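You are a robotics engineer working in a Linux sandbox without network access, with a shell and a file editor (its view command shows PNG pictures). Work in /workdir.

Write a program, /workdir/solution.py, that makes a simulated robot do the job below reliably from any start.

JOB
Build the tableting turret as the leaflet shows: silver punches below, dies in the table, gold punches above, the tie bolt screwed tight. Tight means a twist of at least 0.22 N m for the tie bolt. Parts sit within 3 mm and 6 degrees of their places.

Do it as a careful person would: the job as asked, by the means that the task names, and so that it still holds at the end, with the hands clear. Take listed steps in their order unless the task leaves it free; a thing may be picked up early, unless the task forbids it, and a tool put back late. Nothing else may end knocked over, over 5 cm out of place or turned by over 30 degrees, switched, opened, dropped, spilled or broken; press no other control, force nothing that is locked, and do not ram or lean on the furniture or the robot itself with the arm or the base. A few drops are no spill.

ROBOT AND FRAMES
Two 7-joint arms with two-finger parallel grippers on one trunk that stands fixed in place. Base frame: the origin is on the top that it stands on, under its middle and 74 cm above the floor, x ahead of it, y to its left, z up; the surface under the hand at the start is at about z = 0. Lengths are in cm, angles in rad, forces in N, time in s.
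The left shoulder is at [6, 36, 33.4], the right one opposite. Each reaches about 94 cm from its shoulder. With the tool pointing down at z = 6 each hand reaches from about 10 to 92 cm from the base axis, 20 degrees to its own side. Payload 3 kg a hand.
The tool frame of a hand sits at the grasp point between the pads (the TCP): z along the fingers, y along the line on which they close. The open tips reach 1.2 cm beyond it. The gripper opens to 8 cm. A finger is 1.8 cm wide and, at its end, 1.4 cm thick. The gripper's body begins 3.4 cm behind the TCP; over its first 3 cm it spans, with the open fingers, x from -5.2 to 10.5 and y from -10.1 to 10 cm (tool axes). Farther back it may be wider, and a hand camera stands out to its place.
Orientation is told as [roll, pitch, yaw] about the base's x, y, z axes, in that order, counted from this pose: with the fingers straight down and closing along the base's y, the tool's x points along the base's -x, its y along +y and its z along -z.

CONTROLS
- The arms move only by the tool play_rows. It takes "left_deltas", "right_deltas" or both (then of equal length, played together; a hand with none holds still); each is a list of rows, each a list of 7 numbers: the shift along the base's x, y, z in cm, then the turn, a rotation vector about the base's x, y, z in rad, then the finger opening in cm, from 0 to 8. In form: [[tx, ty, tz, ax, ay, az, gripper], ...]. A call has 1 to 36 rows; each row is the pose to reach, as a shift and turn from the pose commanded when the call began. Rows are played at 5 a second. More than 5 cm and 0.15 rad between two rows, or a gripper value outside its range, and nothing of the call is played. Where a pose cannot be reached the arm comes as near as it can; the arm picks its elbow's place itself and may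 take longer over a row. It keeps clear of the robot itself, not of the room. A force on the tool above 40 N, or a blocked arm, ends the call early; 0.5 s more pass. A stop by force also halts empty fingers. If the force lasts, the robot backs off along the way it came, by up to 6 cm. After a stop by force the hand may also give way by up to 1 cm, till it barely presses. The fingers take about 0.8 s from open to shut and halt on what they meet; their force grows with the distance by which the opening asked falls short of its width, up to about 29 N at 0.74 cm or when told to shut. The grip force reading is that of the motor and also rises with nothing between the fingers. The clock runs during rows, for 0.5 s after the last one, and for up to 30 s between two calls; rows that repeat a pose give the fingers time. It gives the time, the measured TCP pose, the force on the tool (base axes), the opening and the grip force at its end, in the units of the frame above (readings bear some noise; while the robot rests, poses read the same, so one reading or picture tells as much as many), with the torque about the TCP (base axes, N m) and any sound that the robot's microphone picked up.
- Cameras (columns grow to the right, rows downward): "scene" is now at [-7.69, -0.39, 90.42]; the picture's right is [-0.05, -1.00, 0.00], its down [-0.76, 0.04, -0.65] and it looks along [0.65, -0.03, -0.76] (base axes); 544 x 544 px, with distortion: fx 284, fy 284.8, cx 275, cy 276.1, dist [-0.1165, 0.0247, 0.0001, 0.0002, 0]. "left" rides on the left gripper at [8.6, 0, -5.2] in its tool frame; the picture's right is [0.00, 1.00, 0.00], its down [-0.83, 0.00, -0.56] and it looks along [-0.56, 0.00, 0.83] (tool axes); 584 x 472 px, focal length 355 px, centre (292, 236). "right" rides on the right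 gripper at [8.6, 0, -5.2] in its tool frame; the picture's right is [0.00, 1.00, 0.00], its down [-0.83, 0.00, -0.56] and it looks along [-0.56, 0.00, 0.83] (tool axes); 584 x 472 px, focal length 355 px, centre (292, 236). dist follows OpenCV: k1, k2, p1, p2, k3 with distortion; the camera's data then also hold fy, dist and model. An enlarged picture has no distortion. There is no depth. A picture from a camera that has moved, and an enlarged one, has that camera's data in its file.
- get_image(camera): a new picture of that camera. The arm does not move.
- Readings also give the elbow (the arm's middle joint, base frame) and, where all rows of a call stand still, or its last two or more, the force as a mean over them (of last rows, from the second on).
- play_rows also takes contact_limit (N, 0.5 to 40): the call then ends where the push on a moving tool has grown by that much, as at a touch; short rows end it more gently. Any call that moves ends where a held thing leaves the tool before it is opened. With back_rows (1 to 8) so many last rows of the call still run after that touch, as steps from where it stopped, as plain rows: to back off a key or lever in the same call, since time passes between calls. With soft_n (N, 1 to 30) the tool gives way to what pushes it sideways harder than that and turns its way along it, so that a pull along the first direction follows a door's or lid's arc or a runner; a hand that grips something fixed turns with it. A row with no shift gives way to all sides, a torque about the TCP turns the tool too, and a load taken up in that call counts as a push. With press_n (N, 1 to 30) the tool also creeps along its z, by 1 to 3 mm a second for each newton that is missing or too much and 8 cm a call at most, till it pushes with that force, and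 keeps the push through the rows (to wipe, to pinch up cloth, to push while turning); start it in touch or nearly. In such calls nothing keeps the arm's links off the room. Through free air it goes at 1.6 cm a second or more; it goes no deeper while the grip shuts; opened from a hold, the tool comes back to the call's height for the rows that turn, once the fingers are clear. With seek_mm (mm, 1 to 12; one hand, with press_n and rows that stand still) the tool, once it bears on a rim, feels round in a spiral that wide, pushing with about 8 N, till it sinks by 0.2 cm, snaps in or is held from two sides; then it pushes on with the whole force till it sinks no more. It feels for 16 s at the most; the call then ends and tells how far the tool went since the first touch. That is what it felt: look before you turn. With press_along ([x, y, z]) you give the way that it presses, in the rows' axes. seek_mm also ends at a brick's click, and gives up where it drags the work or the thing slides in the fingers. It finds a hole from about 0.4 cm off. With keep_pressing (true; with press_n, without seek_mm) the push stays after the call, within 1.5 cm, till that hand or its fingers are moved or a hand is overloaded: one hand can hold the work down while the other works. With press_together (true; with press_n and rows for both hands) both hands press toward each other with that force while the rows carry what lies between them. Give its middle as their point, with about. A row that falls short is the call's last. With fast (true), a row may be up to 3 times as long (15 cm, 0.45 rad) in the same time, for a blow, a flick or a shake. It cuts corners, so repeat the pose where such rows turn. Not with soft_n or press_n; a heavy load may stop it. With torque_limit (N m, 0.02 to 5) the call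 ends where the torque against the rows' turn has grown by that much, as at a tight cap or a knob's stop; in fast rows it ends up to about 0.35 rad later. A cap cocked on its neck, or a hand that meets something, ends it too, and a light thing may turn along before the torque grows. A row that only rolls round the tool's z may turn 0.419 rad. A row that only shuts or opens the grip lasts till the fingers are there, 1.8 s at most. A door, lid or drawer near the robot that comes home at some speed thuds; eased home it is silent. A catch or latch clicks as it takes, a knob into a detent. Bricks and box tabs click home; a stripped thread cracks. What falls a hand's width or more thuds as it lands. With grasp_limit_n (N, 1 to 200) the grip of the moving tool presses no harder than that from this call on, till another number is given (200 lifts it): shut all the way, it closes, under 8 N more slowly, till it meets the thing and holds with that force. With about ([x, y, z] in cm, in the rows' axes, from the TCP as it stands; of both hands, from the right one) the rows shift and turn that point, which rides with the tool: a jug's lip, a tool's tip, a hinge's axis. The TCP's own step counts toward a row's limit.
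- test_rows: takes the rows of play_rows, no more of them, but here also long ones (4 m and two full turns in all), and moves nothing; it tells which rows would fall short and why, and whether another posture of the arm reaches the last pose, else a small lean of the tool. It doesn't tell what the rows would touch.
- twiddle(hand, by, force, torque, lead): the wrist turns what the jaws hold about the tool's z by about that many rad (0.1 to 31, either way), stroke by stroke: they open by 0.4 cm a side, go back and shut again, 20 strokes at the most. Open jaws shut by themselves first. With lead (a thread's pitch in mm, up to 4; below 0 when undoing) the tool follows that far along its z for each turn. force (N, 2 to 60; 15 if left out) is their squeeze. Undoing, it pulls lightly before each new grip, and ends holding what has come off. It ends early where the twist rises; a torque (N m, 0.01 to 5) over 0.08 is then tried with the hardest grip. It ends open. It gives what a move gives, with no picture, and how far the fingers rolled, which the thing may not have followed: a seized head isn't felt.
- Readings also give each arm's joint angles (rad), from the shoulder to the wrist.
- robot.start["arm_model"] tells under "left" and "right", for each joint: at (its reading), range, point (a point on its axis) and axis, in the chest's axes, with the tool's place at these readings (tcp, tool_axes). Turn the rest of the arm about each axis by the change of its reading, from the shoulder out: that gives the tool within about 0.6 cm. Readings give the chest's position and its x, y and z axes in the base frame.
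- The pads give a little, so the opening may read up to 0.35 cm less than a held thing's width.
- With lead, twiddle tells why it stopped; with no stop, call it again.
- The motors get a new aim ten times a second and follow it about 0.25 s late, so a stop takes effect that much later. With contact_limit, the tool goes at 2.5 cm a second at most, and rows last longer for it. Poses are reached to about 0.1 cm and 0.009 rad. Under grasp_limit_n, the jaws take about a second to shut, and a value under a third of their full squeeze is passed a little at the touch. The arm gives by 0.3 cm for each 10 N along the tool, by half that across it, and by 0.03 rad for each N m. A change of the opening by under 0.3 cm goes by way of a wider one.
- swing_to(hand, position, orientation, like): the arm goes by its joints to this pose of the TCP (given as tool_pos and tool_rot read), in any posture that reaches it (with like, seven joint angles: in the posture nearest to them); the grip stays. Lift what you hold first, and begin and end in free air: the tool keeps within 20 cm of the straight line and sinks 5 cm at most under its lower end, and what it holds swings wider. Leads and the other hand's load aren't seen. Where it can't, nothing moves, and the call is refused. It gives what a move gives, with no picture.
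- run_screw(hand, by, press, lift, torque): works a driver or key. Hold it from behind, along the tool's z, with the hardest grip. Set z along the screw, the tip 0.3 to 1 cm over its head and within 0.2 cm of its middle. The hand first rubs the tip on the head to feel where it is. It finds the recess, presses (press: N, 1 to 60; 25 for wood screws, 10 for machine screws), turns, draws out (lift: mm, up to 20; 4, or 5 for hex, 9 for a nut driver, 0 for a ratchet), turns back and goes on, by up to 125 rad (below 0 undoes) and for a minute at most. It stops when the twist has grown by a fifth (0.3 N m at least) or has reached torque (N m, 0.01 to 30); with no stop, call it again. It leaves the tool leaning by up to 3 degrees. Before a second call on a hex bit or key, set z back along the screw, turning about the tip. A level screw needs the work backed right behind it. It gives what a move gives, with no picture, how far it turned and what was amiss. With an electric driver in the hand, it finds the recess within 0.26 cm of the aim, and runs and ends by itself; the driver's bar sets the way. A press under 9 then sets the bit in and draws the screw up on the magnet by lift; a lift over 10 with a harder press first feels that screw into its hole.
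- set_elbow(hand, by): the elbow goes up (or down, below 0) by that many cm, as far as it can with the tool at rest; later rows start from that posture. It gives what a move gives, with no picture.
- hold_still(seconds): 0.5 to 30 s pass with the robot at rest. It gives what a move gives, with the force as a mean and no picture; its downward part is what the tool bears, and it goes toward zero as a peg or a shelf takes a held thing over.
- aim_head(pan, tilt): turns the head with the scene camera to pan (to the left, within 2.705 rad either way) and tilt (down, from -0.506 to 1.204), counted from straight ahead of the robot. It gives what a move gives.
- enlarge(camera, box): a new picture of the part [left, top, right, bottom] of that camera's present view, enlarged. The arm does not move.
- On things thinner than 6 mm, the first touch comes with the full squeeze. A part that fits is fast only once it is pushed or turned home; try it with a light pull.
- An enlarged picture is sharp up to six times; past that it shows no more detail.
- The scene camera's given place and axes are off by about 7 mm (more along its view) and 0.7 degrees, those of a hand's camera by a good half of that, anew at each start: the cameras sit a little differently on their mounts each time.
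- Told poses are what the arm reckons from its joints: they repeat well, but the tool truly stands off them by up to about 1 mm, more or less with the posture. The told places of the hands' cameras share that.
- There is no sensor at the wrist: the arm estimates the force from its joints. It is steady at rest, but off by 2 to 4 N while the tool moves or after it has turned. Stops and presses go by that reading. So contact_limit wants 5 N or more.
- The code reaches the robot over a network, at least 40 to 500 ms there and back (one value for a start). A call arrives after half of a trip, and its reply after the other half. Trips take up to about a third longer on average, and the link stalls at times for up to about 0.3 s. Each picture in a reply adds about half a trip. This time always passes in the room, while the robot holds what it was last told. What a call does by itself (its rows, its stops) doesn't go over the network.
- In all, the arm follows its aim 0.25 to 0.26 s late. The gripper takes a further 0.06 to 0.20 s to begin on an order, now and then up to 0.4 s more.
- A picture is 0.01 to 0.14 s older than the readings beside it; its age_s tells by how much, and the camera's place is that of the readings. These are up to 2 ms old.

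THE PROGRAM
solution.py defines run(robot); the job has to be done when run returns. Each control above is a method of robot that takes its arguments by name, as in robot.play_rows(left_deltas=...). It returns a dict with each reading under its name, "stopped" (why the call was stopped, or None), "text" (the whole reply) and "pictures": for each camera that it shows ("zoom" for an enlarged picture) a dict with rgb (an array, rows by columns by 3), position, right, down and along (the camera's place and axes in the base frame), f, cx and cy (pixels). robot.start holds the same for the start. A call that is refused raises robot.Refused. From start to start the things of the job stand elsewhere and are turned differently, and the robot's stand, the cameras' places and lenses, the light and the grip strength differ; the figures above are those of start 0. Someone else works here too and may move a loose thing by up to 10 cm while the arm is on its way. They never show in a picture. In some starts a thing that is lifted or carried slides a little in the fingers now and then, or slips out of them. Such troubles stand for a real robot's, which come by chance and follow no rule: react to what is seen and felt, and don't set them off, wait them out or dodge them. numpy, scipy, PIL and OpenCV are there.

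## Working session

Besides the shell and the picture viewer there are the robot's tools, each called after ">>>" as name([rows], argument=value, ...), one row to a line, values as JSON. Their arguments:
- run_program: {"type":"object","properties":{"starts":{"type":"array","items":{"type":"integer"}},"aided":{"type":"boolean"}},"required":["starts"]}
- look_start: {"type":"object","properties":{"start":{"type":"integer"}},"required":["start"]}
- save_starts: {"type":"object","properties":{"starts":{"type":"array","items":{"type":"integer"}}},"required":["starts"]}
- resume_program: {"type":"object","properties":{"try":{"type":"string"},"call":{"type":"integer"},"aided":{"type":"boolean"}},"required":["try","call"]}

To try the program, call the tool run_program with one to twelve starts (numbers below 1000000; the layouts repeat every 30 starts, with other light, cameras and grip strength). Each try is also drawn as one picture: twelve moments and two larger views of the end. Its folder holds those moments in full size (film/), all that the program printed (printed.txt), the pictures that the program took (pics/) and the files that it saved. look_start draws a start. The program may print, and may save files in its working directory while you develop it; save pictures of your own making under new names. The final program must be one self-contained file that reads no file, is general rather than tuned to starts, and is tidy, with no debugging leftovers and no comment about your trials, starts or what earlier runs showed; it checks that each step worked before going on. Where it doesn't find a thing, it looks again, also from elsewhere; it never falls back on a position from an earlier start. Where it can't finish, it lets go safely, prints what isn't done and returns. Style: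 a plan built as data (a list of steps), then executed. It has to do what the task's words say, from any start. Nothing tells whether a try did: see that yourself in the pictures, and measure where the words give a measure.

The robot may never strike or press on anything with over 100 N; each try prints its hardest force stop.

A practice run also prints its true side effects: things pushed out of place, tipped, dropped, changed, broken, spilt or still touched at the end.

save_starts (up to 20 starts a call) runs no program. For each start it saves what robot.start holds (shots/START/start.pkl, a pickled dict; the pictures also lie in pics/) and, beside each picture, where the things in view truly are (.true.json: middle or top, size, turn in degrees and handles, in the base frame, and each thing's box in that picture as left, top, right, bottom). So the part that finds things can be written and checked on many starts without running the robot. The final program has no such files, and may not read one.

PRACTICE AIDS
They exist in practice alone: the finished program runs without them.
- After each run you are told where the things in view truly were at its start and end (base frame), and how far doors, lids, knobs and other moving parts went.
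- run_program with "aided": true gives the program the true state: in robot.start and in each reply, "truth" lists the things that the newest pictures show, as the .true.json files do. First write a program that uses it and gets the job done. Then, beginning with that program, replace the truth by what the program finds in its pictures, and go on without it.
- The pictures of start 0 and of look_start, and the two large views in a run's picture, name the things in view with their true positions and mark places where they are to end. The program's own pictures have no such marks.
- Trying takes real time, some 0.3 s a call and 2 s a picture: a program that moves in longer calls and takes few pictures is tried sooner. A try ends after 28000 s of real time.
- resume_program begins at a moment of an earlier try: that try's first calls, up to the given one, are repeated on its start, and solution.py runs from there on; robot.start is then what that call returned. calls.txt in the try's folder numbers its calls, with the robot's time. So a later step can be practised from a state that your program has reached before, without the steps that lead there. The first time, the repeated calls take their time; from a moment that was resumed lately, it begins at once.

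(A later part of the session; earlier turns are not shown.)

```bash
cd /workdir; cat src/d_vision.py
```

```text
# ---------------------------------------------------------------- seeing

# How far a fit may move a thing: x, y, z and the turns about them.
ON_TABLE = np.array([3, 3, 1e-4, 1e-5, 1e-5, 0.3])
IN_HOLE = np.array([0.02, 0.02, 1, 1e-5, 1e-5, 0.02])
FREE = np.array([1, 1, 1, 0.15, 0.15, 0.15])
MOUNT_ERROR = np.array([0.4, 0.4, 0.4, 0.007, 0.007, 0.007, 0.005])     # shift, turn, focal length
EDGE_STRENGTH = 5.0         # grey levels a pixel, summed over the colours, from which an edge counts


class Lens:
    """A hand camera: its place on the tool as told, and how it truly differs from that."""

    def __init__(self, told, tool):
        self.told_mount = inv(tool) @ camera_pose(told)
        self.f, self.centre = told["f"], np.array([told["cx"], told["cy"]])
        self.size = np.array(told["rgb"].shape[1::-1])
        self.error = np.zeros(7)

    @property
    def offset(self):
        return pose(self.error[:3]) @ turn(self.error[3:6])

    @property
    def mount(self):
        return self.told_mount @ self.offset


def camera_pose(told):
    axes = np.array([told["right"], told["down"], told["along"]]).T
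    return pose(told["position"], Rotation.from_matrix(axes).as_matrix())


class Picture:
    """A hand camera's picture, with its gradients and the part of it that the fingers leave free."""

    def __init__(self, told, lens, opening):
        self.lens, self.told_pose = lens, camera_pose(told)
        self.told_f, self.centre = told["f"], np.array([told["cx"], told["cy"]]) - 0.5
        self.rgb = cv2.GaussianBlur(np.asarray(told["rgb"], np.float32), (0, 0), 0.7)
        self.gx, self.gy = gradients(self.rgb)
        self.free = np.zeros(self.rgb.shape[:2], np.uint8)
        self.free[3:-3, 3:-3] = 1
        tool = self.told_pose @ inv(lens.told_mount)
        pad = [(x, y, z) for x in (-1.05, 1.05) for y in (-0.12, 1.55) for z in (-1.15, 1.35)]
        shank = [(x, y + out, z) for x in (-1.25, 1.25) for y in (0.7, 1.7) for out, z in ((0, -1), (1.3, -3.4))]
        for side in (-1, 1):
            for piece in (pad, shank):
                corners = self.project(apply(tool, (np.array(piece) + opening / 2 * Y) * [1, side, 1]))
                cv2.fillConvexPoly(self.free, cv2.convexHull(corners.astype(np.int32)), 0)

    @property
    def pose(self):
        return self.told_pose @ self.lens.offset

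    @property
    def eye(self):
        return self.pose[:3, 3]

    @property
    def f(self):
        return self.told_f * (1 + self.lens.error[6])

    @property
    def matrix(self):
        return np.array([[self.f, 0, self.centre[0]], [0, self.f, self.centre[1]], [0, 0, 1]]) @ inv(self.pose)[:3]

    def rays(self, pixels):
        return np.c_[(pixels - self.centre) / self.f, np.ones(len(pixels))]

    def project(self, points):
        matrix = self.matrix
        image = points @ matrix[:, :3].T + matrix[:, 3]
        return np.where(image[..., 2:] > 0.5, image[..., :2] / np.maximum(image[..., 2:], 0.5), -1e4)

    def sample(self, image, points):
        pixels = self.project(points).astype(np.float32)
        values = cv2.remap(image, pixels.reshape(len(points), -1, 2), None, cv2.INTER_LINEAR)
        return values.reshape(points.shape[:-1] + image.shape[2:])

    def edge_strength(self, points, ways):
        """How strongly the picture shows edges that run these ways at these points."""
        along = unit(self.project(points + 0.01 * ways) - self.project(points))
        gx, gy = self.sample(self.gx, points), self.sample(self.gy, points)
        across = gx * along[..., 1:] - gy * along[..., :1]
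        return np.sqrt((3 * across ** 2 - 2 * (gx ** 2 + gy ** 2)).sum(-1).clip(0))

    def hue(self, points):
        """The colour that most of these points show."""
        red, green, blue = self.sample(self.rgb, points).T + 8
        if np.mean(blue > 1.55 * red) > 0.55:
            return "blue"
        return "gold" if np.mean((red > 1.45 * blue) & (green > 1.25 * blue)) > 0.3 else "grey"

    def from_above(self, z, corner, cells, grid):
        """Edge directions, as doubled angles, on a grid that lies level at height z."""
        to_world = np.array([[grid, 0, corner[0]], [0, grid, corner[1]], [0, 0, z], [0, 0, 1]])
        warp = self.matrix @ to_world
        flags = cv2.INTER_LINEAR | cv2.WARP_INVERSE_MAP
        blur = 0.45 * grid * self.told_f / max(self.eye[2] - z, 5)
        flat = cv2.warpPerspective(cv2.GaussianBlur(self.rgb, (0, 0), blur), warp, cells, flags=flags)
        seen = cv2.erode(cv2.warpPerspective(self.free, warp, cells, flags=flags), np.ones((3, 3), np.uint8))
        seen &= warp[2, 0] * np.arange(cells[0]) + warp[2, 1] * np.arange(cells[1])[:, None] + warp[2, 2] > 0
        gx, gy = gradients(flat)
        doubled = ((gx + 1j * gy) ** 2).sum(-1)
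        return seen * doubled / ((gx ** 2 + gy ** 2).sum(-1) + (2 * EDGE_STRENGTH) ** 2)


def gradients(rgb):
    return cv2.Scharr(rgb, -1, 1, 0) / 32, cv2.Scharr(rgb, -1, 0, 1) / 32


def visible_edges(picture, thing, others):
    """The thing's edge points that the picture should show, their directions, and their share of all."""
    eye = picture.eye
    points, ways = thing.edges(eye)
    facing = ~thing.hides(points, eye, -0.15)
    keep = facing & (picture.sample(picture.free, points) > 0)
    for other in others:
        if other is not thing and keep.any():
            keep &= ~other.hides(points + 0.4 * unit(eye - points), eye, 0.05)
    return points[keep], ways[keep], keep.sum() / max(facing.sum(), 1)


def agreement(strength):
    return strength ** 3 / (strength ** 3 + EDGE_STRENGTH ** 3)


def support(picture, thing, others=()):
    """How well the picture bears out the thing's edges, and what share of them it can show."""
    points, ways, share = visible_edges(picture, thing, others)
    if len(points) < 8:
        return 0.0, 0.0
    across = unit(np.cross(points - picture.eye, ways))
    near = points[:, None] + np.linspace(-0.06, 0.06, 5)[:, None] * across[:, None]
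    return float(agreement(picture.edge_strength(near, ways[:, None]).max(1)).mean()), share


def scan(thing, poses, pictures, others=()):
    """Moves the thing to that one of these poses which the pictures bear out best."""
    moves, scores = poses @ inv(thing.pose), np.zeros(len(poses))
    for picture in pictures:
        points, ways, share = visible_edges(picture, thing, others)
        if share:
            turned = ways @ moves[:, :3, :3].transpose(0, 2, 1)
            scores += agreement(picture.edge_strength(apply(moves, points), turned)).sum(1)
    if scores.any():
        thing.pose = poses[scores.argmax()]


@dataclass
class Sighting:
    """Edge points of a thing, in its own frame, with the pixels at which a picture shows them."""
    picture: Picture
    thing: Thing
    points: np.ndarray
    ways: np.ndarray
    pixels: np.ndarray
    weights: np.ndarray


def sight(picture, thing, others, reach):
    """Looks across each visible edge of the thing for the edge in the picture. A list of one sighting, or none."""
    points, ways, _ = visible_edges(picture, thing, others)
    if len(points) < 8:
        return []
    pixel = norm(points - picture.eye, axis=1).mean() / picture.told_f
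    reach = max(reach, 1.5 * pixel)
    steps = np.linspace(-reach, reach, int(np.clip(4 * reach / pixel, 9, 80)))
    across = unit(np.cross(points - picture.eye, ways))
    strength = picture.edge_strength(points[:, None] + steps[:, None] * across[:, None], ways[:, None])
    strength = ndimage.gaussian_filter1d(strength, 0.8, axis=1)
    before, here, after = strength[:, :-2], strength[:, 1:-1], strength[:, 2:]
    merit = np.sqrt(here) * (here > before) * (here >= after) * np.exp(-(steps[1:-1] / reach) ** 2)
    best = np.arange(len(points)), merit.argmax(1)
    between = (after[best] - before[best]) / (4 * here[best] - 2 * before[best] - 2 * after[best] + 1e-6)
    offsets = steps[1:-1][best[1]] + between.clip(-1, 1) * (steps[1] - steps[0])
    weights = (merit[best] > 0) * here[best] ** 2 / (here[best] ** 2 + 2 * EDGE_STRENGTH ** 2)
    return [Sighting(picture, thing, apply(inv(thing.pose), points), ways @ thing.pose[:3, :3],
                     picture.project(points + offsets[:, None] * across), weights)]


def adjust(sightings, width, freedom, lenses=()):
    """Moves the sighted things, and corrects the given lenses, so that the edges meet their pixels."""
    things = list(dict.fromkeys(s.thing for s in sightings))
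    first = 6 * len(things)
    spread = np.concatenate([freedom] * len(things) + [MOUNT_ERROR] * len(lenses))
    gone = np.concatenate([np.zeros(first)] + [lens.error for lens in lenses])
    rows, offsets = [], []
    for s in sightings:
        points, camera = apply(s.thing.pose, s.points), s.picture.pose
        across = unit(np.cross(points - s.picture.eye, s.ways @ s.thing.pose[:3, :3].T))
        seen, way = apply(inv(camera), points), across @ camera[:3, :3]
        offsets.append((way * s.picture.rays(s.pixels)).sum(1) * seen[:, 2])
        row, k = np.zeros((len(points), len(gone))), 6 * things.index(s.thing)
        row[:, k:k + 6] = np.c_[across, np.cross(points - s.thing.middle, across)]
        if s.picture.lens in lenses:
            k = first + 7 * lenses.index(s.picture.lens)
            row[:, k:k + 7] = np.c_[-way, np.cross(way, seen), (way * seen)[:, :2].sum(1)]
        rows.append(row)
    rows, offsets, weights = np.vstack(rows), np.concatenate(offsets), np.concatenate([s.weights for s in sightings])
    step = np.zeros(len(gone))
    for scale in (1.0, 0.6, 0.4, 0.4):
        trust = weights / (1 + ((offsets - rows @ step) / (scale * width)) ** 2) / 0.15 ** 2
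        step = np.linalg.solve((rows.T * trust) @ rows + np.diag(spread ** -2),
                               rows.T @ (trust * offsets) - gone / spread ** 2)
    for thing, move in zip(things, step[:first].reshape(-1, 6)):
        thing.pose = pose(thing.middle + move[:3]) @ turn(move[3:]) @ pose(-thing.middle) @ thing.pose
    for lens, change in zip(lenses, step[first:].reshape(-1, 7)):
        lens.error = lens.error + change


def fit(thing, pictures, others=(), reach=0.5, freedom=ON_TABLE):
    """Moves the thing onto its edges in the pictures, and notes and returns how well they bear it out."""
    for width in np.geomspace(reach, 0.1, 5):
        sightings = [s for picture in pictures for s in sight(picture, thing, others, width)]
        if sightings:
            adjust(sightings, width, freedom)
    scores, shares = np.array([support(picture, thing, others) for picture in pictures]).T
    thing.support = scores @ shares / max(shares.sum(), 1e-6) * min(1, 2 * shares.max())
    return thing.support


def fit_nearby(thing, pictures, others, reach):
    """A twin of the thing, fitted to the pictures within this reach of it."""
    twin, others = replace(thing), [other for other in others if other is not thing]
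    step = reach / np.ceil(reach / 0.15)
    moves = shifts(X, -reach, reach, step)[:, None] @ shifts(Y, -reach, reach, step)
    scan(twin, moves.reshape(-1, 4, 4) @ twin.pose, pictures, others)
    fit(twin, pictures, others, 0.25)
    return twin


def fit_lengthwise(rod, pictures, others, freedom=ON_TABLE):
    """Settles what the sides of a rod leave open: where along them it lies, and which way round."""
    side = unit(np.cross(rod.pose[:3, 2], Z + 1e-3 * X))
    half_turns = [Z, side] if freedom[3] > 0.01 else [Z]
    twins = [replace(rod, pose=pose(rod.middle) @ turn(np.pi * axis) @ pose(-rod.middle) @ rod.pose)
             for axis in [0 * Z] + half_turns]
    for twin in twins:
        scan(twin, twin.pose @ shifts(Z, -4, 4, 0.1), pictures, others)
        fit(twin, pictures, others, 0.25, freedom)
    best = max(twins, key=lambda twin: twin.support)
    rod.pose, rod.support = best.pose, best.support


def candidates(kind, rest, picture, area, count):
    """Poses at which the main edges of a thing that rests so match the picture best."""
    model = Thing(kind, rest)
    points, ways = model.edges(1e3 * Z + 1e-3 * X)
    keep = ~model.hides(points, 1e3 * Z, -0.15) & (np.abs(ways[:, 2]) < 0.8)
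    if model.upright:
        keep &= np.abs(points[:, 2] - rest[2, 3] - kind.face) < 0.1
    z, period = points[keep, 2].mean(), kind.period if model.upright else 2 * np.pi
    spots, marks = points[keep] @ [1, 1j, 0], -(unit(ways[keep, :2]) @ [1, 1j]) ** 2
    if kind is LEAFLET:         # its foot is a line that ends, unlike a seam in the bench
        spots, marks = np.r_[spots, spots / 3 + 22 * np.sign(spots.real)], np.r_[marks, -marks / 2]
    corner, cells = area[0], tuple(cv2.getOptimalDFTSize(int(n)) for n in (area[1] - area[0]) / kind.grid)
    spectrum = fft.fft2(picture.from_above(z, corner, cells, kind.grid).astype(np.complex64))
    best, angles = np.zeros(spectrum.shape, np.float32), np.zeros(spectrum.shape, np.float32)
    for angle in np.arange(0, period + 1e-3, 2.2 * kind.grid / np.abs(spots).max()):
        cell = np.round(spots * np.exp(1j * angle) / kind.grid)
        kernel = np.zeros_like(spectrum)
        np.add.at(kernel, (cell.imag.astype(int), cell.real.astype(int)), marks * np.exp(2j * angle) / keep.sum())
        score = fft.ifft2(spectrum * fft.fft2(kernel).conj()).real
        angles[score > best] = angle
        best = np.maximum(best, score)
    peaks = np.argwhere((best == ndimage.maximum_filter(best, 11)) & (best > 0.12))
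    peaks = sorted(peaks, key=lambda peak: -best[tuple(peak)])[:count]
    return [pose((*(corner + peak[::-1] * kind.grid), 0)) @ turn(angles[tuple(peak)] * Z) @ rest for peak in peaks]


def skin(picture, thing, others):
    """Points on the thing that tell its colour."""
    points = visible_edges(picture, thing, others)[0]
    local = apply(inv(thing.pose), points)
    return apply(thing.pose, np.r_[local * [0.85, 0.85, 1], local * [0.45, 0.45, 1]])


def search(kind, rest, picture, area, others=(), count=8):
    """Things of this kind that the picture may show within the area."""
    found = []
    poses = candidates(kind, rest, picture, area, count)
    if kind in (LEAFLET, UPPER_RACK):
        poses += [T @ turn(np.pi * Z) for T in poses]
    for T in poses:
        thing = Thing(kind, T)
        if fit(thing, [picture], others, 3 * kind.grid * (2 if kind is LEAFLET else 1)) > 0.3:
            if kind in RODS and not thing.upright:
                fit_lengthwise(thing, [picture], others)
            if thing.support > 0.3 and picture.hue(skin(picture, thing, others)) in kind.hue:
                found.append(thing)
    return found
```

```bash
cd /workdir; cat src/g_scene.py
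```

```text
# ---------------------------------------------------------------- keeping track of the things

VIEWS = np.array([turn(azimuth * Z) @ turn(tilt * Y) @ turn(roll * Z) @ DOWN for tilt in (0, 0.3, 0.55, 0.8)
                  for azimuth in around(8 if tilt else 1) for roll in around(8)])
SWEEP = [np.array([x, y, 0]) for x, y in ((0, 24), (0, 0), (0, -24), (14, -36), (14, 36), (-14, 14), (-14, -14))]
STOCK = {LOWER_RACK: (LOWER, LOWER_SLOTS), UPPER_RACK: (UPPER, UPPER_SLOTS)}


def slots(rack):
    return [Place(pose((x, 0, SLOT_FLOOR)), rack, rack.kind.face - SLOT_FLOOR) for x in STOCK[rack.kind][1]]


def area_round(point, reach):
    return np.clip([point[:2] - reach, point[:2] + reach], *BENCH)


def distinct(things):
    """The things in the order of their support, without those that stand where a surer one does."""
    kept = []
    for thing in sorted(things, key=lambda thing: -thing.support):
        if all(norm(thing.middle - other.middle) > 2.5 for other in kept):
            kept.append(thing)
    return kept


def clearance(thing, others):
    """The room between a part and the other things; below zero if they overlap."""
    centres = apply(thing.pose, thing.kind.balls[:, :3])
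    return min((other.distance(centres) - thing.kind.balls[:, 3]).min() for other in others if other is not thing)


class Scene:
    """What stands on the bench, and the looking that keeps this up to date."""

    def __init__(self, robot):
        self.things = [Thing(POLE, pose())]
        self.arms = [Arm(name, robot, self.things) for name in ("left", "right")]
        for arm, other in zip(self.arms, self.arms[::-1]):
            arm.other = other
            self.things.append(Thing(PEDESTAL, pose(arm.kinematics.shoulder * [1, 1, 0])))
        self.lost = []              # things that are not where they were
        self.zone = BENCH           # the part of the bench that belongs to this job

    def all(self, *kinds):
        return [thing for thing in self.things if thing.kind in kinds]

    def solid(self, *but):
        return [thing for thing in self.things if thing.kind not in (UNSEEN, BEHIND_LEAFLET) and thing not in but]

    def look(self, point, distance, earlier=()):
        """A picture of a point from this distance, and from elsewhere than the earlier pictures."""
        cameras, ways = pose(point) @ VIEWS @ pose(-distance * Z), -VIEWS[:, :3, 2]
        bias = 2.5 * np.arccos(ways[:, 2].clip(0, 1))
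        for picture in earlier:
            bias += 4 * np.exp(-(norm(ways - unit(picture.eye - point), axis=1) / 0.3) ** 2)
        for thing in self.solid():
            bias += 3 * thing.hides(cameras[:, :3, 3], point + Z, 0.3)
        options = []
        for arm in self.arms:
            costs, postures = arm.rate_poses(cameras @ inv(arm.lens.mount))
            options.append((np.min(costs + bias), arm, postures[np.argmin(costs + bias)]))
        cost, arm, posture = min(options, key=lambda option: option[0])
        if np.isinf(cost):
            raise Trouble("no camera can be brought to look there")
        arm.travel(posture)
        return arm.picture()

    # -- the first look round

    def survey(self):
        """Finds the racks and the leaflet, calibrates the cameras on the racks, and finds the loose parts."""
        unseen = Thing(UNSEEN, pose(28 * Z))
        self.things[:] = self.all(POLE, PEDESTAL) + [unseen]
        for arm in self.arms:
            arm.lens.error = np.zeros(7)
            arm.line(pose(max(44 - arm.tool[2, 3], 0) * Z) @ arm.aim, 20)
        views = (self.look(BENCH.mean(0) @ [X, Y] + offset, 55) for offset in SWEEP)
        overview = [next(views) for _ in range(3)]
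        for kind, (punch, _) in STOCK.items():
            rack, = self.discover(kind, 1, BENCH, overview, views, self.judge_rack)
            self.things += [Thing(punch, slot.pose, slot) for slot in slots(rack)]
        middle = np.mean([rack.pose[:3, 3] for rack in self.all(*STOCK)], axis=0)
        leaflet, = self.discover(LEAFLET, 1, area_round(middle, 22), overview, views,
                                 lambda guess, _: self.judge_apart(guess, overview))
        self.things.append(Thing(BEHIND_LEAFLET, leaflet.pose))
        unseen.pose = pose(15 * Z)

        middle -= 16 * leaflet.pose[:3, 1]
        self.zone, close_ups = area_round(middle, np.array([36, 60])), []
        views = (self.look(middle - offset, 46) for offset in SWEEP)
        for arm in self.arms[::-1]:
            overview.append(next(views))
            close_ups += self.circle_rack(arm)
        overview.append(next(views))
        self.calibrate(overview + close_ups, 2.0)
        fit(leaflet, overview, self.solid(), 1.5)
        for kind, count in ((BASE, 1), (TABLE, 1), (GUIDE, 1), (TRAY, 0), (DIE, 4), (BOLT, 1)):
            self.discover(kind, count, self.zone, overview, views,
                          lambda guess, picture: self.judge_part(guess, picture, overview + close_ups))
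        self.calibrate(overview + close_ups, 0.45)
        self.things.remove(unseen)

    def discover(self, kind, count, area, overview, views, judge):
        """Adds the things of a kind that the overview shows, taking more views until there are so many."""
        others, guesses, searched = self.solid(), [], 0
        while True:
            for picture in overview[searched:]:
                for rest in [lying(kind), pose()] if kind is BOLT else [pose()]:
                    guesses += [(guess, picture) for guess in search(kind, rest, picture, area, others, 5 + 2 * count)]
            for guess, picture in guesses:
                guess.support = judge(guess, picture)
            found, searched = [], len(overview)
            DEBUG(kind.name, [(t.middle.round(1).tolist(), round(np.degrees(heading(t.pose))), round(float(t.support), 2)) for t in distinct([g for g, _ in guesses])[:count + 2]])
            for guess in distinct([guess for guess, _ in guesses]):
                if guess.support > 0.6 and (not kind.stack or clearance(guess, others) > -1):
                    found.append(guess)
            if len(found) >= count:
                self.things += found[:max(count, 1)]
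                return found[:count]
            overview += [view for view in [next(views, None)] if view]
            if len(overview) == searched:
                raise Trouble(f"{count - len(found)} {kind.name} could not be found")

    def judge_rack(self, rack, picture):
        punches = [Thing(STOCK[rack.kind][0], slot.pose) for slot in slots(rack)]
        stock = np.mean([fit(punch, [picture], [rack] + punches, 0.3) for punch in punches])
        return (0.7 * fit(rack, [picture], self.solid() + punches, 0.3) + 0.3 * stock) ** 2

    def judge_apart(self, thing, pictures):
        """How well the pictures bear a thing out if each of them may have it in a slightly different place."""
        twins = [fit_nearby(thing, [picture], self.solid(), 1.2) for picture in pictures]
        shares = [visible_edges(picture, thing, self.solid())[2] + 1e-6 for picture in pictures]
        return np.average([twin.support for twin in twins], weights=shares)

    def judge_part(self, part, picture, pictures):
        if part.kind is BOLT and part.upright:
            top = pose(apply(part.pose, [BOLT.height * Z])[0])
            tips = [turn(lean * np.array([np.cos(a), np.sin(a), 0])) for lean in np.arange(0, 0.25, 0.015)
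                    for a in around(60)]
            scan(part, top @ tips @ pose(-BOLT.height * Z), pictures, self.solid())
            return fit(part, pictures, self.solid(), 0.3, FREE)
        if part.kind is DIE and any(tray.distance(part.pose[None, :3, 3] + 0.1 * Z) < 0 for tray in self.all(TRAY)):
            ray = picture.eye - part.middle
            part.pose = pose(TRAY_FLOOR * ray / ray[2]) @ part.pose
        return fit(part, pictures, self.solid(), 0.4)

    def circle_rack(self, arm):
        """Pictures of a rack from several sides and heights."""
        rounds = []
        for rack in self.all(*STOCK):
            way = rack.middle - arm.kinematics.shoulder
            rounds.append(arm.rate_poses(np.array([
                pose(rack.pose[:3, 3] + z * Z) @ turn((np.arctan2(way[1], way[0]) + arm.side * angle) * Z) @ DOWN
                for angle, z in ((1.6, 24), (0, 24), (-1.6, 24), (-3.1, 24), (-3.1, 38))])))
        costs, postures = min(rounds, key=lambda option: option[0].clip(0, 3).sum())
        pictures = []
        for posture in postures[np.isfinite(costs)]:
            arm.travel(posture)
            pictures.append(arm.picture())
        return pictures

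    def calibrate(self, pictures, reach):
        """Corrects the cameras' mounts and the things' places until all pictures agree."""
        sightings, others = [], self.solid()
        for picture in pictures:
            for thing in self.all(*STOCK, *PLATES, UPPER, LOWER):
                if visible_edges(picture, thing, others)[2] > 0.4 and (reach < 1 or thing.kind is not LOWER):
                    twin = fit_nearby(thing, [picture], others, reach)
                    if twin.support > 0.7:
                        sightings += [replace(s, thing=thing) for s in sight(picture, twin, self.solid(thing), 0.1)]
        if len(sightings) < 8:
            raise Trouble("the cameras could not be calibrated")
        for width in (3, 1, 0.3, 0.2):
            adjust(sightings, width, ON_TABLE, [arm.lens for arm in self.arms])
        DEBUG("calibrated", len(sightings), [(a.lens.error * [1, 1, 1, 100, 100, 100, 100]).round(2).tolist() for a in self.arms])

    # -- checking and finding again

    def group(self, thing):
        return [other for other in self.things if (other.host or other) is (thing.host or thing)]

    def shift(self, thing, new_pose):
        """Moves a thing together with what it is joined to."""
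        move = new_pose @ inv(thing.pose)
        for other in self.group(thing):
            other.pose = move @ other.pose

    def confirm(self, thing, picture):
        """Refines the place of a part that is about to be taken."""
        twin = fit_nearby(thing, [picture], self.solid(), 0.45)
        DEBUG("   seen", r2(twin.support), "moved", r2(twin.middle - thing.middle), SPY.true(twin))
        if twin.support < 0.5:
            self.lose(thing)
            raise Trouble(f"the {thing.kind.name} is not where it was")
        if thing.upright and not thing.kind.period:
            twin.pose = pose(twin.middle - thing.middle) @ thing.pose
        thing.pose = twin.pose

    def confirm_host(self, host, picture):
        """Refines the place of the turret or a rack, if the picture shows enough of it."""
        share = visible_edges(picture, host, self.solid())[2]
        twin = fit_nearby(host, [picture], self.solid(), 0.3)
        DEBUG("   host", r2(share), r2(twin.support), "moved", r2(twin.middle - host.middle), SPY.true(twin))
        if twin.support > 0.5:
            self.shift(host, twin.pose)
        elif share > 0.5:
            self.lose(host)
            raise Trouble(f"the {host.kind.name} is not where it was")

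    def confirm_rest(self, thing, place, picture):
        """Checks that a part that was let go rests at its place, from elsewhere too if the picture leaves doubt."""
        pictures, others = [picture], self.solid(thing)
        for _ in range(2):
            twin = replace(thing)
            if place.host:
                scan(twin, shifts(Z, -0.6, min(place.depth, 5) + 0.5, 0.05) @ twin.pose, pictures, others)
                fit(twin, pictures, others, 0.2, IN_HOLE)
            else:
                twin = fit_nearby(twin, pictures, others, 0.9)
            DEBUG("   rest", r2(twin.support), "moved", r2(twin.middle - thing.middle), SPY.true(thing))
            if twin.support > 0.55 and abs((twin.middle - thing.middle)[2]) < 0.3:
                thing.pose, thing.place = (thing.pose, place) if place.host else (twin.pose, None)
                return
            pictures.append(self.look(thing.middle, 26, pictures))
        self.lose(thing)
        raise Trouble(f"the {thing.kind.name} did not come to rest at its place")

    def lose(self, thing):
        if thing not in self.lost:
            self.lost.append(thing)

    def find_lost(self):
        while self.lost:
            self.find(self.lost[0])
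            del self.lost[0]

    def find(self, thing):
        raise SystemExit("lost " + thing.kind.name)
```

```bash
cd /workdir; cat src/h_job.py; for f in ed.py load.py mock.py rehearse.py t11.py spy.py dev.py replay.py build.sh; do echo "#### $f"; cat my/$f; done
```

```text
# ---------------------------------------------------------------- the work

@dataclass(frozen=True)
class Seat:
    """Where a kind of part goes in the turret."""
    height: float               # of its underside
    guide: Kind                 # the plate whose hole or spigot it meets first
    depth: float                # how far it goes on from there
    count: int = 1


SEATS = {LOWER: Seat(1.2, BASE, 2.4, 4), TABLE: Seat(12.44, BASE, 2.2), DIE: Seat(13.22, TABLE, 2.22, 4),
         GUIDE: Seat(19.44, TABLE, 0.7), BOLT: Seat(13.0, GUIDE, 10.85), UPPER: Seat(14.54, GUIDE, 7.1, 4)}
BOLT_PITCH_MM, BOLT_TRAVEL, BOLT_TORQUE = 1.25, 0.52, 0.38
UPRIGHT_REACH, TILTED_REACH = 77.5, 82.5        # from a shoulder, for work on top of the turret


class Job:
    """The skills with which the turret is built."""

    def __init__(self, robot):
        self.scene = Scene(robot)
        self.arms, self.things = self.scene.arms, self.scene.things
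        self.doubt = 0.0            # after failed tries, this much chance goes into the choice of a grasp
        self.random = np.random.default_rng(0)

    @property
    def base(self):
        return self.scene.all(BASE)[0]

    def loose(self, kind):
        return [thing for thing in self.scene.all(kind) if thing.host is not self.base]

    def seats(self, kind):
        """The open seats for a kind of part, the farthest first."""
        seat = SEATS[kind]
        places = [Place(pose(station + seat.height * Z), self.base, seat.depth)
                  for station in (STATIONS if seat.count > 1 else [0 * Z])]
        taken = [thing.place.offset for thing in self.scene.all(kind) if thing.host is self.base]
        side = np.sign(sum(thing.middle[1] for thing in self.loose(kind)))
        return sorted((place for place in places if all(norm((place.offset - T)[:2, 3]) > 1 for T in taken)),
                      key=lambda place: place.pose[:2, 3] @ [-1, 0.5 * side])

    # -- choosing

    def takings(self, thing, extra=()):
        rated = {arm: rate_taking(arm, thing, arm.obstacles(thing) + list(extra)) for arm in self.arms}
        for costs, _ in rated.values():
            costs += self.doubt * (self.random.random(costs.shape) + self.random.random((len(costs), 1)))
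        return rated

    def leavings(self, thing, place):
        return {arm: rate_leaving(arm, HOLDS[thing.kind], place, arm.obstacles(thing)) for arm in self.arms}

    def resting_places(self, thing):
        """Free places where a part can be put down and taken up anew, the handiest first."""
        others = [other for other in self.things if other is not thing]
        if thing.kind is UPPER:
            return [slot for slot in slots(self.scene.all(UPPER_RACK)[0])
                    if clearance(Thing(UPPER, pose(slot.depth * Z) @ slot.pose), others) > -0.3]
        spots = np.array([(x, y, 0) for x in np.arange(self.zone[0, 0] + 6, self.zone[1, 0] - 6, 2)
                          for y in np.arange(self.zone[0, 1] + 10, self.zone[1, 1] - 10, 2)])
        room = np.min([other.distance(spots + z * Z) for other in others for z in (0.3, 8)], axis=0)
        room -= thing.kind.size if thing.kind is BOLT else thing.kind.radius
        reach = np.array([norm((spots - arm.kinematics.shoulder)[:, :2], axis=1) for arm in self.arms])
        costs = (0.05 * norm(spots - thing.middle, axis=1) - room.clip(0, 8)
                 + 0.5 * (np.abs(reach - 58) - 16).clip(0).min(0))
        costs[(room < 1) | (norm(spots - self.base.pose[:3, 3], axis=1) < 17)] = np.inf
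        places = []
        while np.isfinite(costs.min()) and len(places) < 24:
            spot = spots[costs.argmin()]
            costs[norm(spots - spot, axis=1) < 8] = np.inf
            rests = [turn(angle * Z) @ lying(BOLT) for angle in around(4)] if thing.kind is BOLT else [pose()]
            places += [Place(pose(spot) @ rest) for rest in rests]
        return places

    def relay(self, thing, takings, leavings):
        """A grasp and a resting place from which the part can go on to its seat, or None."""
        for place in self.resting_places(thing):
            grasp = best_grasp(thing.kind, takings, self.leavings(thing, place), False)
            if np.isfinite(grasp.cost):
                there = Thing(thing.kind, place.pose, place)
                onward = {arm: rate_taking(arm, there, arm.obstacles(thing)) for arm in self.arms}
                if np.isfinite(best_grasp(thing.kind, onward, leavings, thing.kind in PLATES).cost):
                    return grasp, place
        return None

    def choose(self, kind):
        """The part to be moved next, its grasp, and the seat or resting place that it goes to."""
        parts = {thing: self.takings(thing) for thing in self.loose(kind)}
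        parts = {thing: rated for thing, rated in parts.items() if can_take(rated)}
        for seat in self.seats(kind):
            direct = [(thing, best_grasp(kind, rated, self.leavings(thing, seat), kind in PLATES), seat)
                      for thing, rated in parts.items()]
            direct.sort(key=lambda option: (bool(option[0].host), option[1].cost))
            for thing, grasp, _ in direct:
                if np.isfinite(grasp.cost):
                    return thing, grasp, seat
                relay = self.relay(thing, parts[thing], self.leavings(thing, seat))
                if relay:
                    return thing, *relay
        raise Trouble(f"no {kind.name} can be taken to its seat")

    # -- handling

    def take(self, thing, grasp):
        arm, hold = grasp.arm, grasp.hold
        DEBUG("take", thing.kind.name, r2(thing.middle, 1), arm.name, "cost", r2(grasp.cost), "w", hold.width, "tilt", round(180 - np.degrees(lean(hold.tool))))
        arm.opening = max(arm.opening, hold.opening)
        arm.travel(grasp.posture)
        self.scene.confirm(thing, arm.picture())
        goal = thing.pose @ hold.tool
        arm.opening = hold.opening
        if not (arm.line(goal @ pose(-4 * Z), 4) and arm.line(goal, contact_limit=10)):
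            if norm((goal - arm.tool)[:3, 3]) > 0.4:
                self.scene.lose(thing)
                raise Trouble(f"the {arm.name} hand did not get to the {thing.kind.name}")
        arm.fingers(0)
        DEBUG("   shut", arm.width, "err", r2((arm.tool - goal)[:3, 3]), "F", r2(arm.force, 1))
        if abs(arm.width - hold.width) > 0.4:
            self.scene.lose(thing)
            raise Trouble(f"the fingers did not close on the {thing.kind.name}")
        tool = inv(thing.pose) @ arm.tool
        centred = tool @ pose(apply(inv(tool), [tool[2, 3] * Z])[0] * Y)
        arm.held, arm.hold = thing, replace(hold, tool=pose(centred[:3, 3], hold.tool[:3, :3]))
        lift, thing.place = lift_of(thing), None
        if not arm.line(pose(lift * Z) @ arm.aim, 6):
            raise Trouble(f"the {thing.kind.name} did not come up")

    def put(self, arm, place):
        thing, hold = arm.held, arm.hold
        costs, postures = (rated[0] for rated in rate_leaving(arm, [hold], place, arm.obstacles()))
        costs += 1.5 * arm.effort(postures[:, 2])
        if thing.kind is BASE or (thing.kind in PLATES and place.host):
            costs[np.arange(len(SPINS)) % (len(SPINS) if thing.kind is BASE else len(SPINS) // 4) > 0] = np.inf
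        if np.isinf(costs.min()):
            raise Trouble(f"there is no room to put the {thing.kind.name} down")
        DEBUG("   put", r2(place.pose[:3, 3], 1), "cost", r2(costs.min()))
        arm.travel(postures[costs.argmin(), 2])
        picture = arm.picture()
        DEBUG("   held", SPY.true(thing), "w", arm.width, "F", r2(arm.force, 1))
        if place.host:
            guide = self.scene.all(SEATS[thing.kind].guide)[0] if place.host is self.base else place.host
            self.scene.confirm_host(guide, picture)
        goal = place.pose @ SPINS[costs.argmin()] @ arm.hold.tool
        self.lower(arm, goal, place.depth, min(hold.short, place.depth))
        self.release(arm)
        thing.pose = place.pose @ SPINS[costs.argmin()]
        self.scene.confirm_rest(thing, place, arm.picture())

    def lower(self, arm, goal, depth, short):
        """Lowers the held part until it bears or is so much short of its goal, feeling for the hole if need be."""
        def above(height):
            return pose(height * Z) @ goal

        arm.line(above(depth + 1.2), 5)
        end = short or -0.4
        for _ in range(3):
            for height, speed in ((max(depth - 0.7, end), 1.0), (end, 2.0)):
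                if arm.aim[2, 3] > goal[2, 3] + height + 0.05 and not arm.line(above(height), speed, contact_limit=8):
                    break
            left = arm.tool[2, 3] - goal[2, 3] - short
            DEBUG("   lowered; left", r2(left), "err", r2((arm.tool - goal)[:2, 3]), "F", r2(arm.force, 1))
            if left < 0.3 or left + short < depth - 1 and left < 1.2 or not depth:
                return
            arm.stay(3, press_n=10, seek_mm=4, press_along=[0, 0, -1])
            arm.aim = arm.tool
            goal = pose((arm.tool - goal)[:3, 3] * [1, 1, 0]) @ goal
        raise Trouble(f"the {arm.held.kind.name} did not go in")

    def release(self, arm):
        arm.held = None
        arm.fingers(arm.hold.opening)
        arm.line(arm.aim @ pose(-STAND_OFF * Z))

    def move(self, thing, grasp, place):
        self.take(thing, grasp)
        self.put(grasp.arm, place)

    def recover(self):
        """Frees the hands after a step went wrong."""
        for arm in self.arms:
            thing = arm.held
            for place in self.resting_places(thing)[:8] if thing else []:
                if arm.held and arm.gripping:
                    with suppress(Trouble):
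                        arm.line(pose(max(0.5, 2 - clearance(thing, self.scene.solid())) * Z) @ arm.aim, 5)
                        self.put(arm, place)
            if arm.held:
                self.scene.lose(thing)
                arm.held = None
            if not arm.opening:
                arm.fingers(max(arm.width + PLAY, 3))
            if arm.room(arm.q[None])[0] < 1:
                arm.line(arm.aim @ pose(-5 * Z))

    # -- the steps

    def survey(self):
        self.scene.survey()

    def bring_base_within_reach(self):
        """Sets the base as little nearer as lets a hand stand upright over the bolt and both hands serve it."""
        moves = np.array([(x, y, 0) for x in np.arange(-24, 1, 0.5) for y in np.arange(-24, 24.1, 0.5)])
        sites = self.base.pose[:3, 3] + moves
        near, far = np.sort([norm((sites - arm.kinematics.shoulder)[:, :2], axis=1) for arm in self.arms], axis=0)
        room = np.min([other.distance(sites + 0.5 * Z) for other in self.scene.solid(self.base)], axis=0) - BASE.radius
        costs = norm(moves, axis=1) + 2 * (far - TILTED_REACH).clip(0)
        costs += np.where(moves.any(1), 3 + 2 * (near - UPRIGHT_REACH + 2).clip(0) + np.where(room < 0.7, np.inf, 0), 0)
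        costs[near > UPRIGHT_REACH] = np.inf
        if np.isinf(costs.min()):
            raise Trouble("there is no room for the turret base within reach")
        if moves[costs.argmin()].any():
            place = Place(pose(moves[costs.argmin()]) @ self.base.pose)
            takings, leavings = self.takings(self.base), self.leavings(self.base, place)
            for arm, (costs, _) in takings.items():
                costs += leavings[arm][0]
            grasp = best_grasp(BASE, takings, leavings, True)
            if np.isinf(grasp.cost):
                raise Trouble("the turret base cannot be brought within reach")
            self.move(self.base, grasp, place)

    def lay_out(self):
        """Moves aside the parts that the growing turret would put out of reach."""
        built = []
        for kind in SEATS:
            for thing in self.loose(kind):
                if not thing.host and not can_take(self.takings(thing, built)):
                    relay = self.relay(thing, self.takings(thing), self.leavings(thing, self.seats(kind)[0]))
                    if relay:
                        self.move(thing, *relay)
            built += [Thing(kind, seat.pose) for seat in self.seats(kind)]

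    def install(self, kind, count):
        """Seats parts of a kind until so many of them are in the turret."""
        while SEATS[kind].count - len(self.seats(kind)) < count:
            self.move(*self.choose(kind))

    def tighten(self):
        bolt, = self.scene.all(BOLT)
        hold, options = holds(11.9, 3.5, (0,))[0], []
        for arm in self.arms:
            costs, postures = (rated[0] for rated in rate_holds(arm, [hold], [bolt.pose], 1, arm.obstacles(bolt)))
            costs += 0.3 * np.abs(postures[:, 1, 6] - (arm.kinematics.low[6] + arm.kinematics.high[6]) / 2)
            options.append((costs.clip(0, 9).mean(), costs.min(), arm, costs.argmin(), postures))
        _, cost, arm, spin, postures = min(options, key=lambda option: option[0])
        if np.isinf(cost):
            raise Trouble("no hand can stand upright over the tie bolt")
        arm.travel(postures[spin, 0])
        self.scene.confirm_host(self.scene.all(GUIDE)[0], arm.picture())
        goal = bolt.pose @ SPINS[spin] @ hold.tool
        arm.opening = hold.opening
        if not (arm.line(goal @ pose(-2.5 * Z), 5) and arm.line(goal, contact_limit=10)):
            raise Trouble("the hand did not get to the tie bolt's knob")
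        for _ in range(4):
            reply = arm.call("twiddle", hand=arm.name, by=31, force=15, torque=BOLT_TORQUE, lead=BOLT_PITCH_MM)
            if reply["stopped"]:
                break
        arm.aim, arm.opening = arm.tool, max(float(arm.width), hold.opening)
        arm.line(pose(STAND_OFF * Z) @ arm.aim)
        if "torque" not in str(reply["stopped"]):
            raise Trouble("the tie bolt did not come tight")
        place = Place(pose((SEATS[BOLT].height - BOLT_TRAVEL) * Z), self.base, SEATS[BOLT].depth + BOLT_TRAVEL)
        bolt.pose = place.pose
        self.scene.confirm_rest(bolt, place, arm.picture())

    def stand_clear(self):
        for arm in self.arms:
            arm.park()


# ---------------------------------------------------------------- the plan

@dataclass(frozen=True)
class Step:
    what: str
    skill: callable
    arguments: tuple = ()


def fitting(kind):
    count = SEATS[kind].count
    return [Step(f"fit {kind.name} {k} of {count}" if count > 1 else f"fit the {kind.name}", Job.install, (kind, k))
            for k in range(1, count + 1)]


PLAN = [
    Step("find the parts", Job.survey),
    Step("bring the turret base within reach", Job.bring_base_within_reach),
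    Step("lay out the parts within reach", Job.lay_out),
    *fitting(LOWER),
    *fitting(TABLE),
    *fitting(DIE),
    *fitting(GUIDE),
    *fitting(BOLT),
    Step("screw the tie bolt tight", Job.tighten),
    *fitting(UPPER),
]
STAND_CLEAR = Step("take the hands clear", Job.stand_clear)
TRIES = 6


def carry_out(job, step):
    """Does one step, with further tries after trouble, and tells whether it worked."""
    for attempt in range(TRIES):
        job.doubt = 0.6 * max(attempt - 1, 0)
        DEBUG("STEP", step.what)
        try:
            if step is not STAND_CLEAR:
                job.scene.find_lost()
            step.skill(job, *step.arguments)
            return True
        except Trouble as trouble:
            print(f"{step.what}: {trouble}")
            DEBUG("TROUBLE", trouble)
            with suppress(Trouble):
                job.recover()
    return False


def run(robot):
    job = Job(robot)
    for index, step in enumerate(PLAN):
        if not carry_out(job, step):
            print("Not done: " + "; ".join(later.what for later in PLAN[index:]))
            break
    else:
        print("The turret is built.")
    if not carry_out(job, STAND_CLEAR):
        print(f"Not done: {STAND_CLEAR.what}")
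#### ed.py
def sub(f,a,b,n=1):
    s=open(f).read(); assert a in s,(f,a); open(f,'w').write(s.replace(a,b,n))
def between(f,a,b,new):
    s=open(f).read(); i=s.index(a); j=s.index(b,i) if b else len(s); open(f,'w').write(s[:i]+new+s[j:])
A,B,C,D,E,F,G,H=['/workdir/src/'+n+'.py' for n in 'a_head b_things c_kin d_vision e_motion f_grasp g_scene h_job'.split()]
#### load.py
import glob,pickle,time,sys
exec(''.join(open(f).read() for f in sorted(glob.glob('/workdir/src/*.py'))))
def draw(pic,things,others=(),col=(255,0,0),im=None,s=1):
    if im is None: im=cv2.resize(pic.rgb.clip(0,255).astype(np.uint8),None,fx=s,fy=s,interpolation=cv2.INTER_CUBIC)
    for t in things:
        for u,v in pic.project(visible_edges(pic,t,others)[0]): cv2.circle(im,(int(((u+.5)*s-.5)*8),int(((v+.5)*s-.5)*8)),4,col,-1,cv2.LINE_AA,3)
    return im
def sheet(ims,cols=3,out='/workdir/my/m.png'):
    h=max(i.shape[0] for i in ims);w=max(i.shape[1] for i in ims);M=np.zeros((h*((len(ims)+cols-1)//cols),w*cols,3),np.uint8)
    for k,i in enumerate(ims): M[h*(k//cols):h*(k//cols)+i.shape[0],w*(k%cols):w*(k%cols)+i.shape[1]]=i
    cv2.imwrite(out,M[...,::-1])
S0=pickle.load(open('/workdir/shots/1/start.pkl','rb'))
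def toolof(st,h): return pose(st[h+'_tool_pos'],Rotation.from_euler('xyz',st[h+'_tool_rot']).as_matrix())@DOWN
def mklens(): return {h:Lens(S0['pictures'][h],toolof(S0,h)) for h in('left','right')}
KN={k.name:k for k in (BASE,TABLE,GUIDE,LOWER,UPPER,DIE,BOLT)}
import os,json
np.set_printoptions(linewidth=200,suppress=True)
if os.path.exists('/workdir/my/m.png'): os.remove('/workdir/my/m.png')
def picfiles(run): return sorted([f for f in glob.glob(run+'/pics/*.png') if '/000_' not in f],key=lambda f:int(f.split('/')[-1].split('_')[0]))
#### mock.py
# kinematic stand-in for the robot: no physics, blank pictures
class Mock:
    class Refused(Exception): pass
    def __init__(s,n):
        import json
        s.start=pickle.load(open(f'/workdir/shots/{n}/start.pkl','rb'))
        s.start['truth']=json.load(open(f'/workdir/shots/{n}/pics/000_scene.true.json'))['things']
        s.st={k:v for k,v in s.start.items() if k!='pictures'}; s.st['text']=''
        s.K={h:Kinematics(s.start['arm_model'][h],s.start['chest position']) for h in('left','right')}
        s.M={h:inv(toolof(s.st,h))@camera_pose(s.start['pictures'][h]) for h in s.K}; s.calls=0
    def put(s,h,T,q):
        s.st=dict(s.st); s.st[h+'_tool_pos']=T[:3,3].tolist(); s.st[h+'_tool_rot']=roll_pitch_yaw(T@DOWN); s.st[h+'_joint angles']=list(q); s.calls+=1; s.st['time']+=2; return s.st
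    def swing_to(s,hand,position,orientation,like):
        T=pose(position,Rotation.from_euler('xyz',orientation).as_matrix())@DOWN
        assert np.allclose(T,s.K[hand].tool(np.array([like]))[0],atol=1e-3)
        return s.put(hand,T,like)
    def play_rows(s,left_deltas=None,right_deltas=None,**k):
        h,r=('left',left_deltas[-1]) if left_deltas else('right',right_deltas[-1]); T=toolof(s.st,h)
        T=pose(T[:3,3]+r[:3],(turn(r[3:6])@T)[:3,:3]); q=np.array(s.st[h+'_joint angles'])
        q,ok=s.K[h].solve([T],s.K[h].swivel(q),q)
        if not ok[0]: print('MOCK: row out of reach',h,T[:3,3])
        s.put(h,T,q[0]); s.st[h+'_width']=r[6] if r[6]>0 else getattr(s,'shut',lambda h:0)(h); return s.st
    def get_image(s,camera):
        C=toolof(s.st,camera)@s.M[camera]; p=dict(s.start['pictures'][camera],position=C[:3,3],right=C[:3,0],down=C[:3,1],along=C[:3,2]); p['rgb']=p['rgb']*0
        return dict(pictures={camera:p},truth=s.start['truth'])
    def enlarge(s,camera,box): return dict(pictures={'zoom':s.get_image(camera)['pictures'][camera]},truth=s.start['truth'])
#### rehearse.py
# runs the plan on the kinematic mock with perfect vision
exec(open('/workdir/my/load.py').read())
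for f in('mock','spy'): exec(open(f'/workdir/my/{f}.py').read())
import re,ast
SV={}
for blk in re.split(r'\n(?=\d+ L)',open('/workdir/my/survey.txt').read()):
    SV[int(blk.split()[0])]={m[1]:ast.literal_eval(m[2]) for m in re.finditer(r'     ([a-z ]+) (\[\(.*\)\]) ',blk)}
def world(n):
    tr=SV[n];W=[]
    for k in (BASE,TABLE,GUIDE,DIE):
        W+=[Thing(k,pose([*c[:2],0.4*(k is DIE and c[2]>1.3)])@turn(np.radians(y)*Z)) for c,y,_ in tr[k.name]]
    while sum(t.kind is DIE for t in W)<4: W.append(Thing(DIE,pose((17.9,48.6,0))))
    for k,rk in((LOWER,LOWER_RACK),(UPPER,UPPER_RACK)):
        c=np.array([t[0] for t in tr[k.name]]);d=c[3]-c[0];c=c.mean(0) if k is LOWER else c[2]
        r=Thing(rk,pose([*c[:2],0])@turn(np.arctan2(d[1],d[0])*Z));W+=[r]+[Thing(k,s.pose,s) for s in slots(r)]
    T=pose((49,-3,0))@turn(QUARTER*Z) if W[0].pose[0,3]>50 else pose((51,1,0))@turn(-QUARTER*Z)
    W+=[Thing(LEAFLET,T),Thing(BEHIND_LEAFLET,T)]
    c,y,t=tr['tie bolt'][0]
    W.append(Thing(BOLT,pose([*c[:2],0])@turn(np.radians(y-90)*Z)@(lying(BOLT) if t>40 else pose())))
    return W
def go(n,mod=None):
    R=Spy(Mock(n))
    def survey(s):
        s.things+=world(n); b=s.all(BASE)[0].pose[0,3]; s.zone=area_round(np.array([76 if b>50 else 25,0]),np.array([36,60]))
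        if mod: mod(s)
    Scene.survey=survey
    def conf(s,t,p): pass
    def rest(s,t,pl,p): t.place=pl if pl.host else None
    Scene.confirm=Scene.confirm_host=conf;Scene.confirm_rest=rest;Arm.picture=lambda s:None
    def take(s,t,g,real=TAKE): R.r.shut=lambda h:g.hold.width; real(s,t,g)
    Job.take=take
    Mock.twiddle=lambda s,**k:dict(s.st,stopped='torque')
    run(R)
TAKE=Job.take
if sys.argv[0].endswith('rehearse.py'):
  for n in map(int,sys.argv[1:]):
    OUT=open(f'/tmp/reh{n}.txt','w',1); t=time.time(); print('==',n,end=' '); go(n)
    L=open(f'/tmp/reh{n}.txt').read()
    print('   ',SPY.n,'calls',round(time.time()-t),'s',' '.join(f'{m[0][0]}{m[1][0]}{m[2][0].upper()}{m[4]}({float(m[3]):.1f})' for m in re.findall(r'take (\w+) (\w+) \[.*\] (\w+) cost (\S+) w \S+ tilt (\S+)',L)),flush=True)
#### t11.py
exec(open('/workdir/my/rehearse.py').read())
real=Arm.route
def route(s,goal):
    r=real(s,goal)
    if r is None:
        E=np.array([s.q,goal]);print(s.name,E.round(2),s.kinematics.tool(E)[:,:3,3].round(1),'room',s.room(E),s.arm_room(E,s.obstacles(),s.other.q),'other',s.other.tool[:3,3],s.other.parked)
        V=s.vias(goal);print(len(V),[sum(s.swing_is_free(e,v,.12) for v in V) for e in E])
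        raise SystemExit
    return r
Arm.route=route
OUT=open('/dev/null','w')
for n in map(int,sys.argv[1:]):
    try: go(n)
    except SystemExit: pass
#### spy.py
import pickle,time,traceback
KN={k.name:k for k in (BASE,TABLE,GUIDE,LOWER,UPPER,DIE,BOLT)}
def r2(v,n=2): return np.round(v,n).tolist()
SPY=None; OFFLINE='S0' in globals(); OUT=None if OFFLINE else open('debug.txt','w',1)
def DEBUG(*a): print(f'[{SPY.n} {SPY.st["time"]:.0f}s cpu{time.process_time():.0f}]',*a,file=OUT)
class Spy:
    def __init__(s,r):
        global SPY; SPY=s
        s.r=r; s.start=r.start; s.Refused=r.Refused; s.truth=r.start.get('truth'); s.log=[]; s.n=0; s.st=r.start
    def __getattr__(s,k):
        def f(**a):
            s.n+=1
            try: r=getattr(s.r,k)(**a)
            except s.Refused as e:
                s.log.append((k,a,str(e))); raise
            if r.get('truth') is not None and k=='get_image': s.truth=r['truth']
            s.log.append((k,a,r if k=='get_image' else {x:v for x,v in r.items() if x!='pictures'}))
            if 'time' in r and k!='get_image':
                s.st=r
                ex=[l[:150] for l in r['text'].split('\n') if l and not l.startswith(('left_','right_','time','chest','head pan','left joints','right joints')) and 'as much as was asked' not in l]
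                if ex: DEBUG('    #',k,ex)
            return r
        return f
    def true(s,thing,truth=None):
        c=[t for t in truth or s.truth or [] if t['name']==thing.kind.name]
        if not c: return None
        t=min(c,key=lambda t:norm(t['centre']-thing.middle))
        return 'off',r2(thing.middle-t['centre']),'tilt',t['tilt'],*(['yaw',round(np.degrees(wrap(heading(thing.pose)-np.radians(t['yaw']),QUARTER)),1)] if thing.kind.period else [])
    def save(s):
        if not OFFLINE: pickle.dump(dict(start=s.start,log=s.log),open('log.pkl','wb'))
#### dev.py


def run(robot,real=run):
    R=Spy(robot)
    try: real(R)
    except SystemExit as e: print('EXIT',e)
    finally: R.save()
#### replay.py
# replays a logged try through the present sources
class Replay:
    offline=True
    class Refused(Exception): pass
    def __init__(s,run):
        D=pickle.load(open(f'{run}/log.pkl','rb')); s.start=D['start']; s.log=D['log']; s.i=0
    def __getattr__(s,k):
        def f(**a):
            if s.i>=len(s.log): raise SystemExit('end of log')
            n,b,r=s.log[s.i]
            if n!=k: raise SystemExit(f'diverged at {s.i+1}: {k} instead of {n}')
            s.i+=1
            if isinstance(r,str): raise s.Refused(r)
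            return r
        return f
#### build.sh
#!/bin/bash
cd /workdir; cat src/*.py "$@" > solution.py; python -c "import ast;ast.parse(open('solution.py').read())"
```

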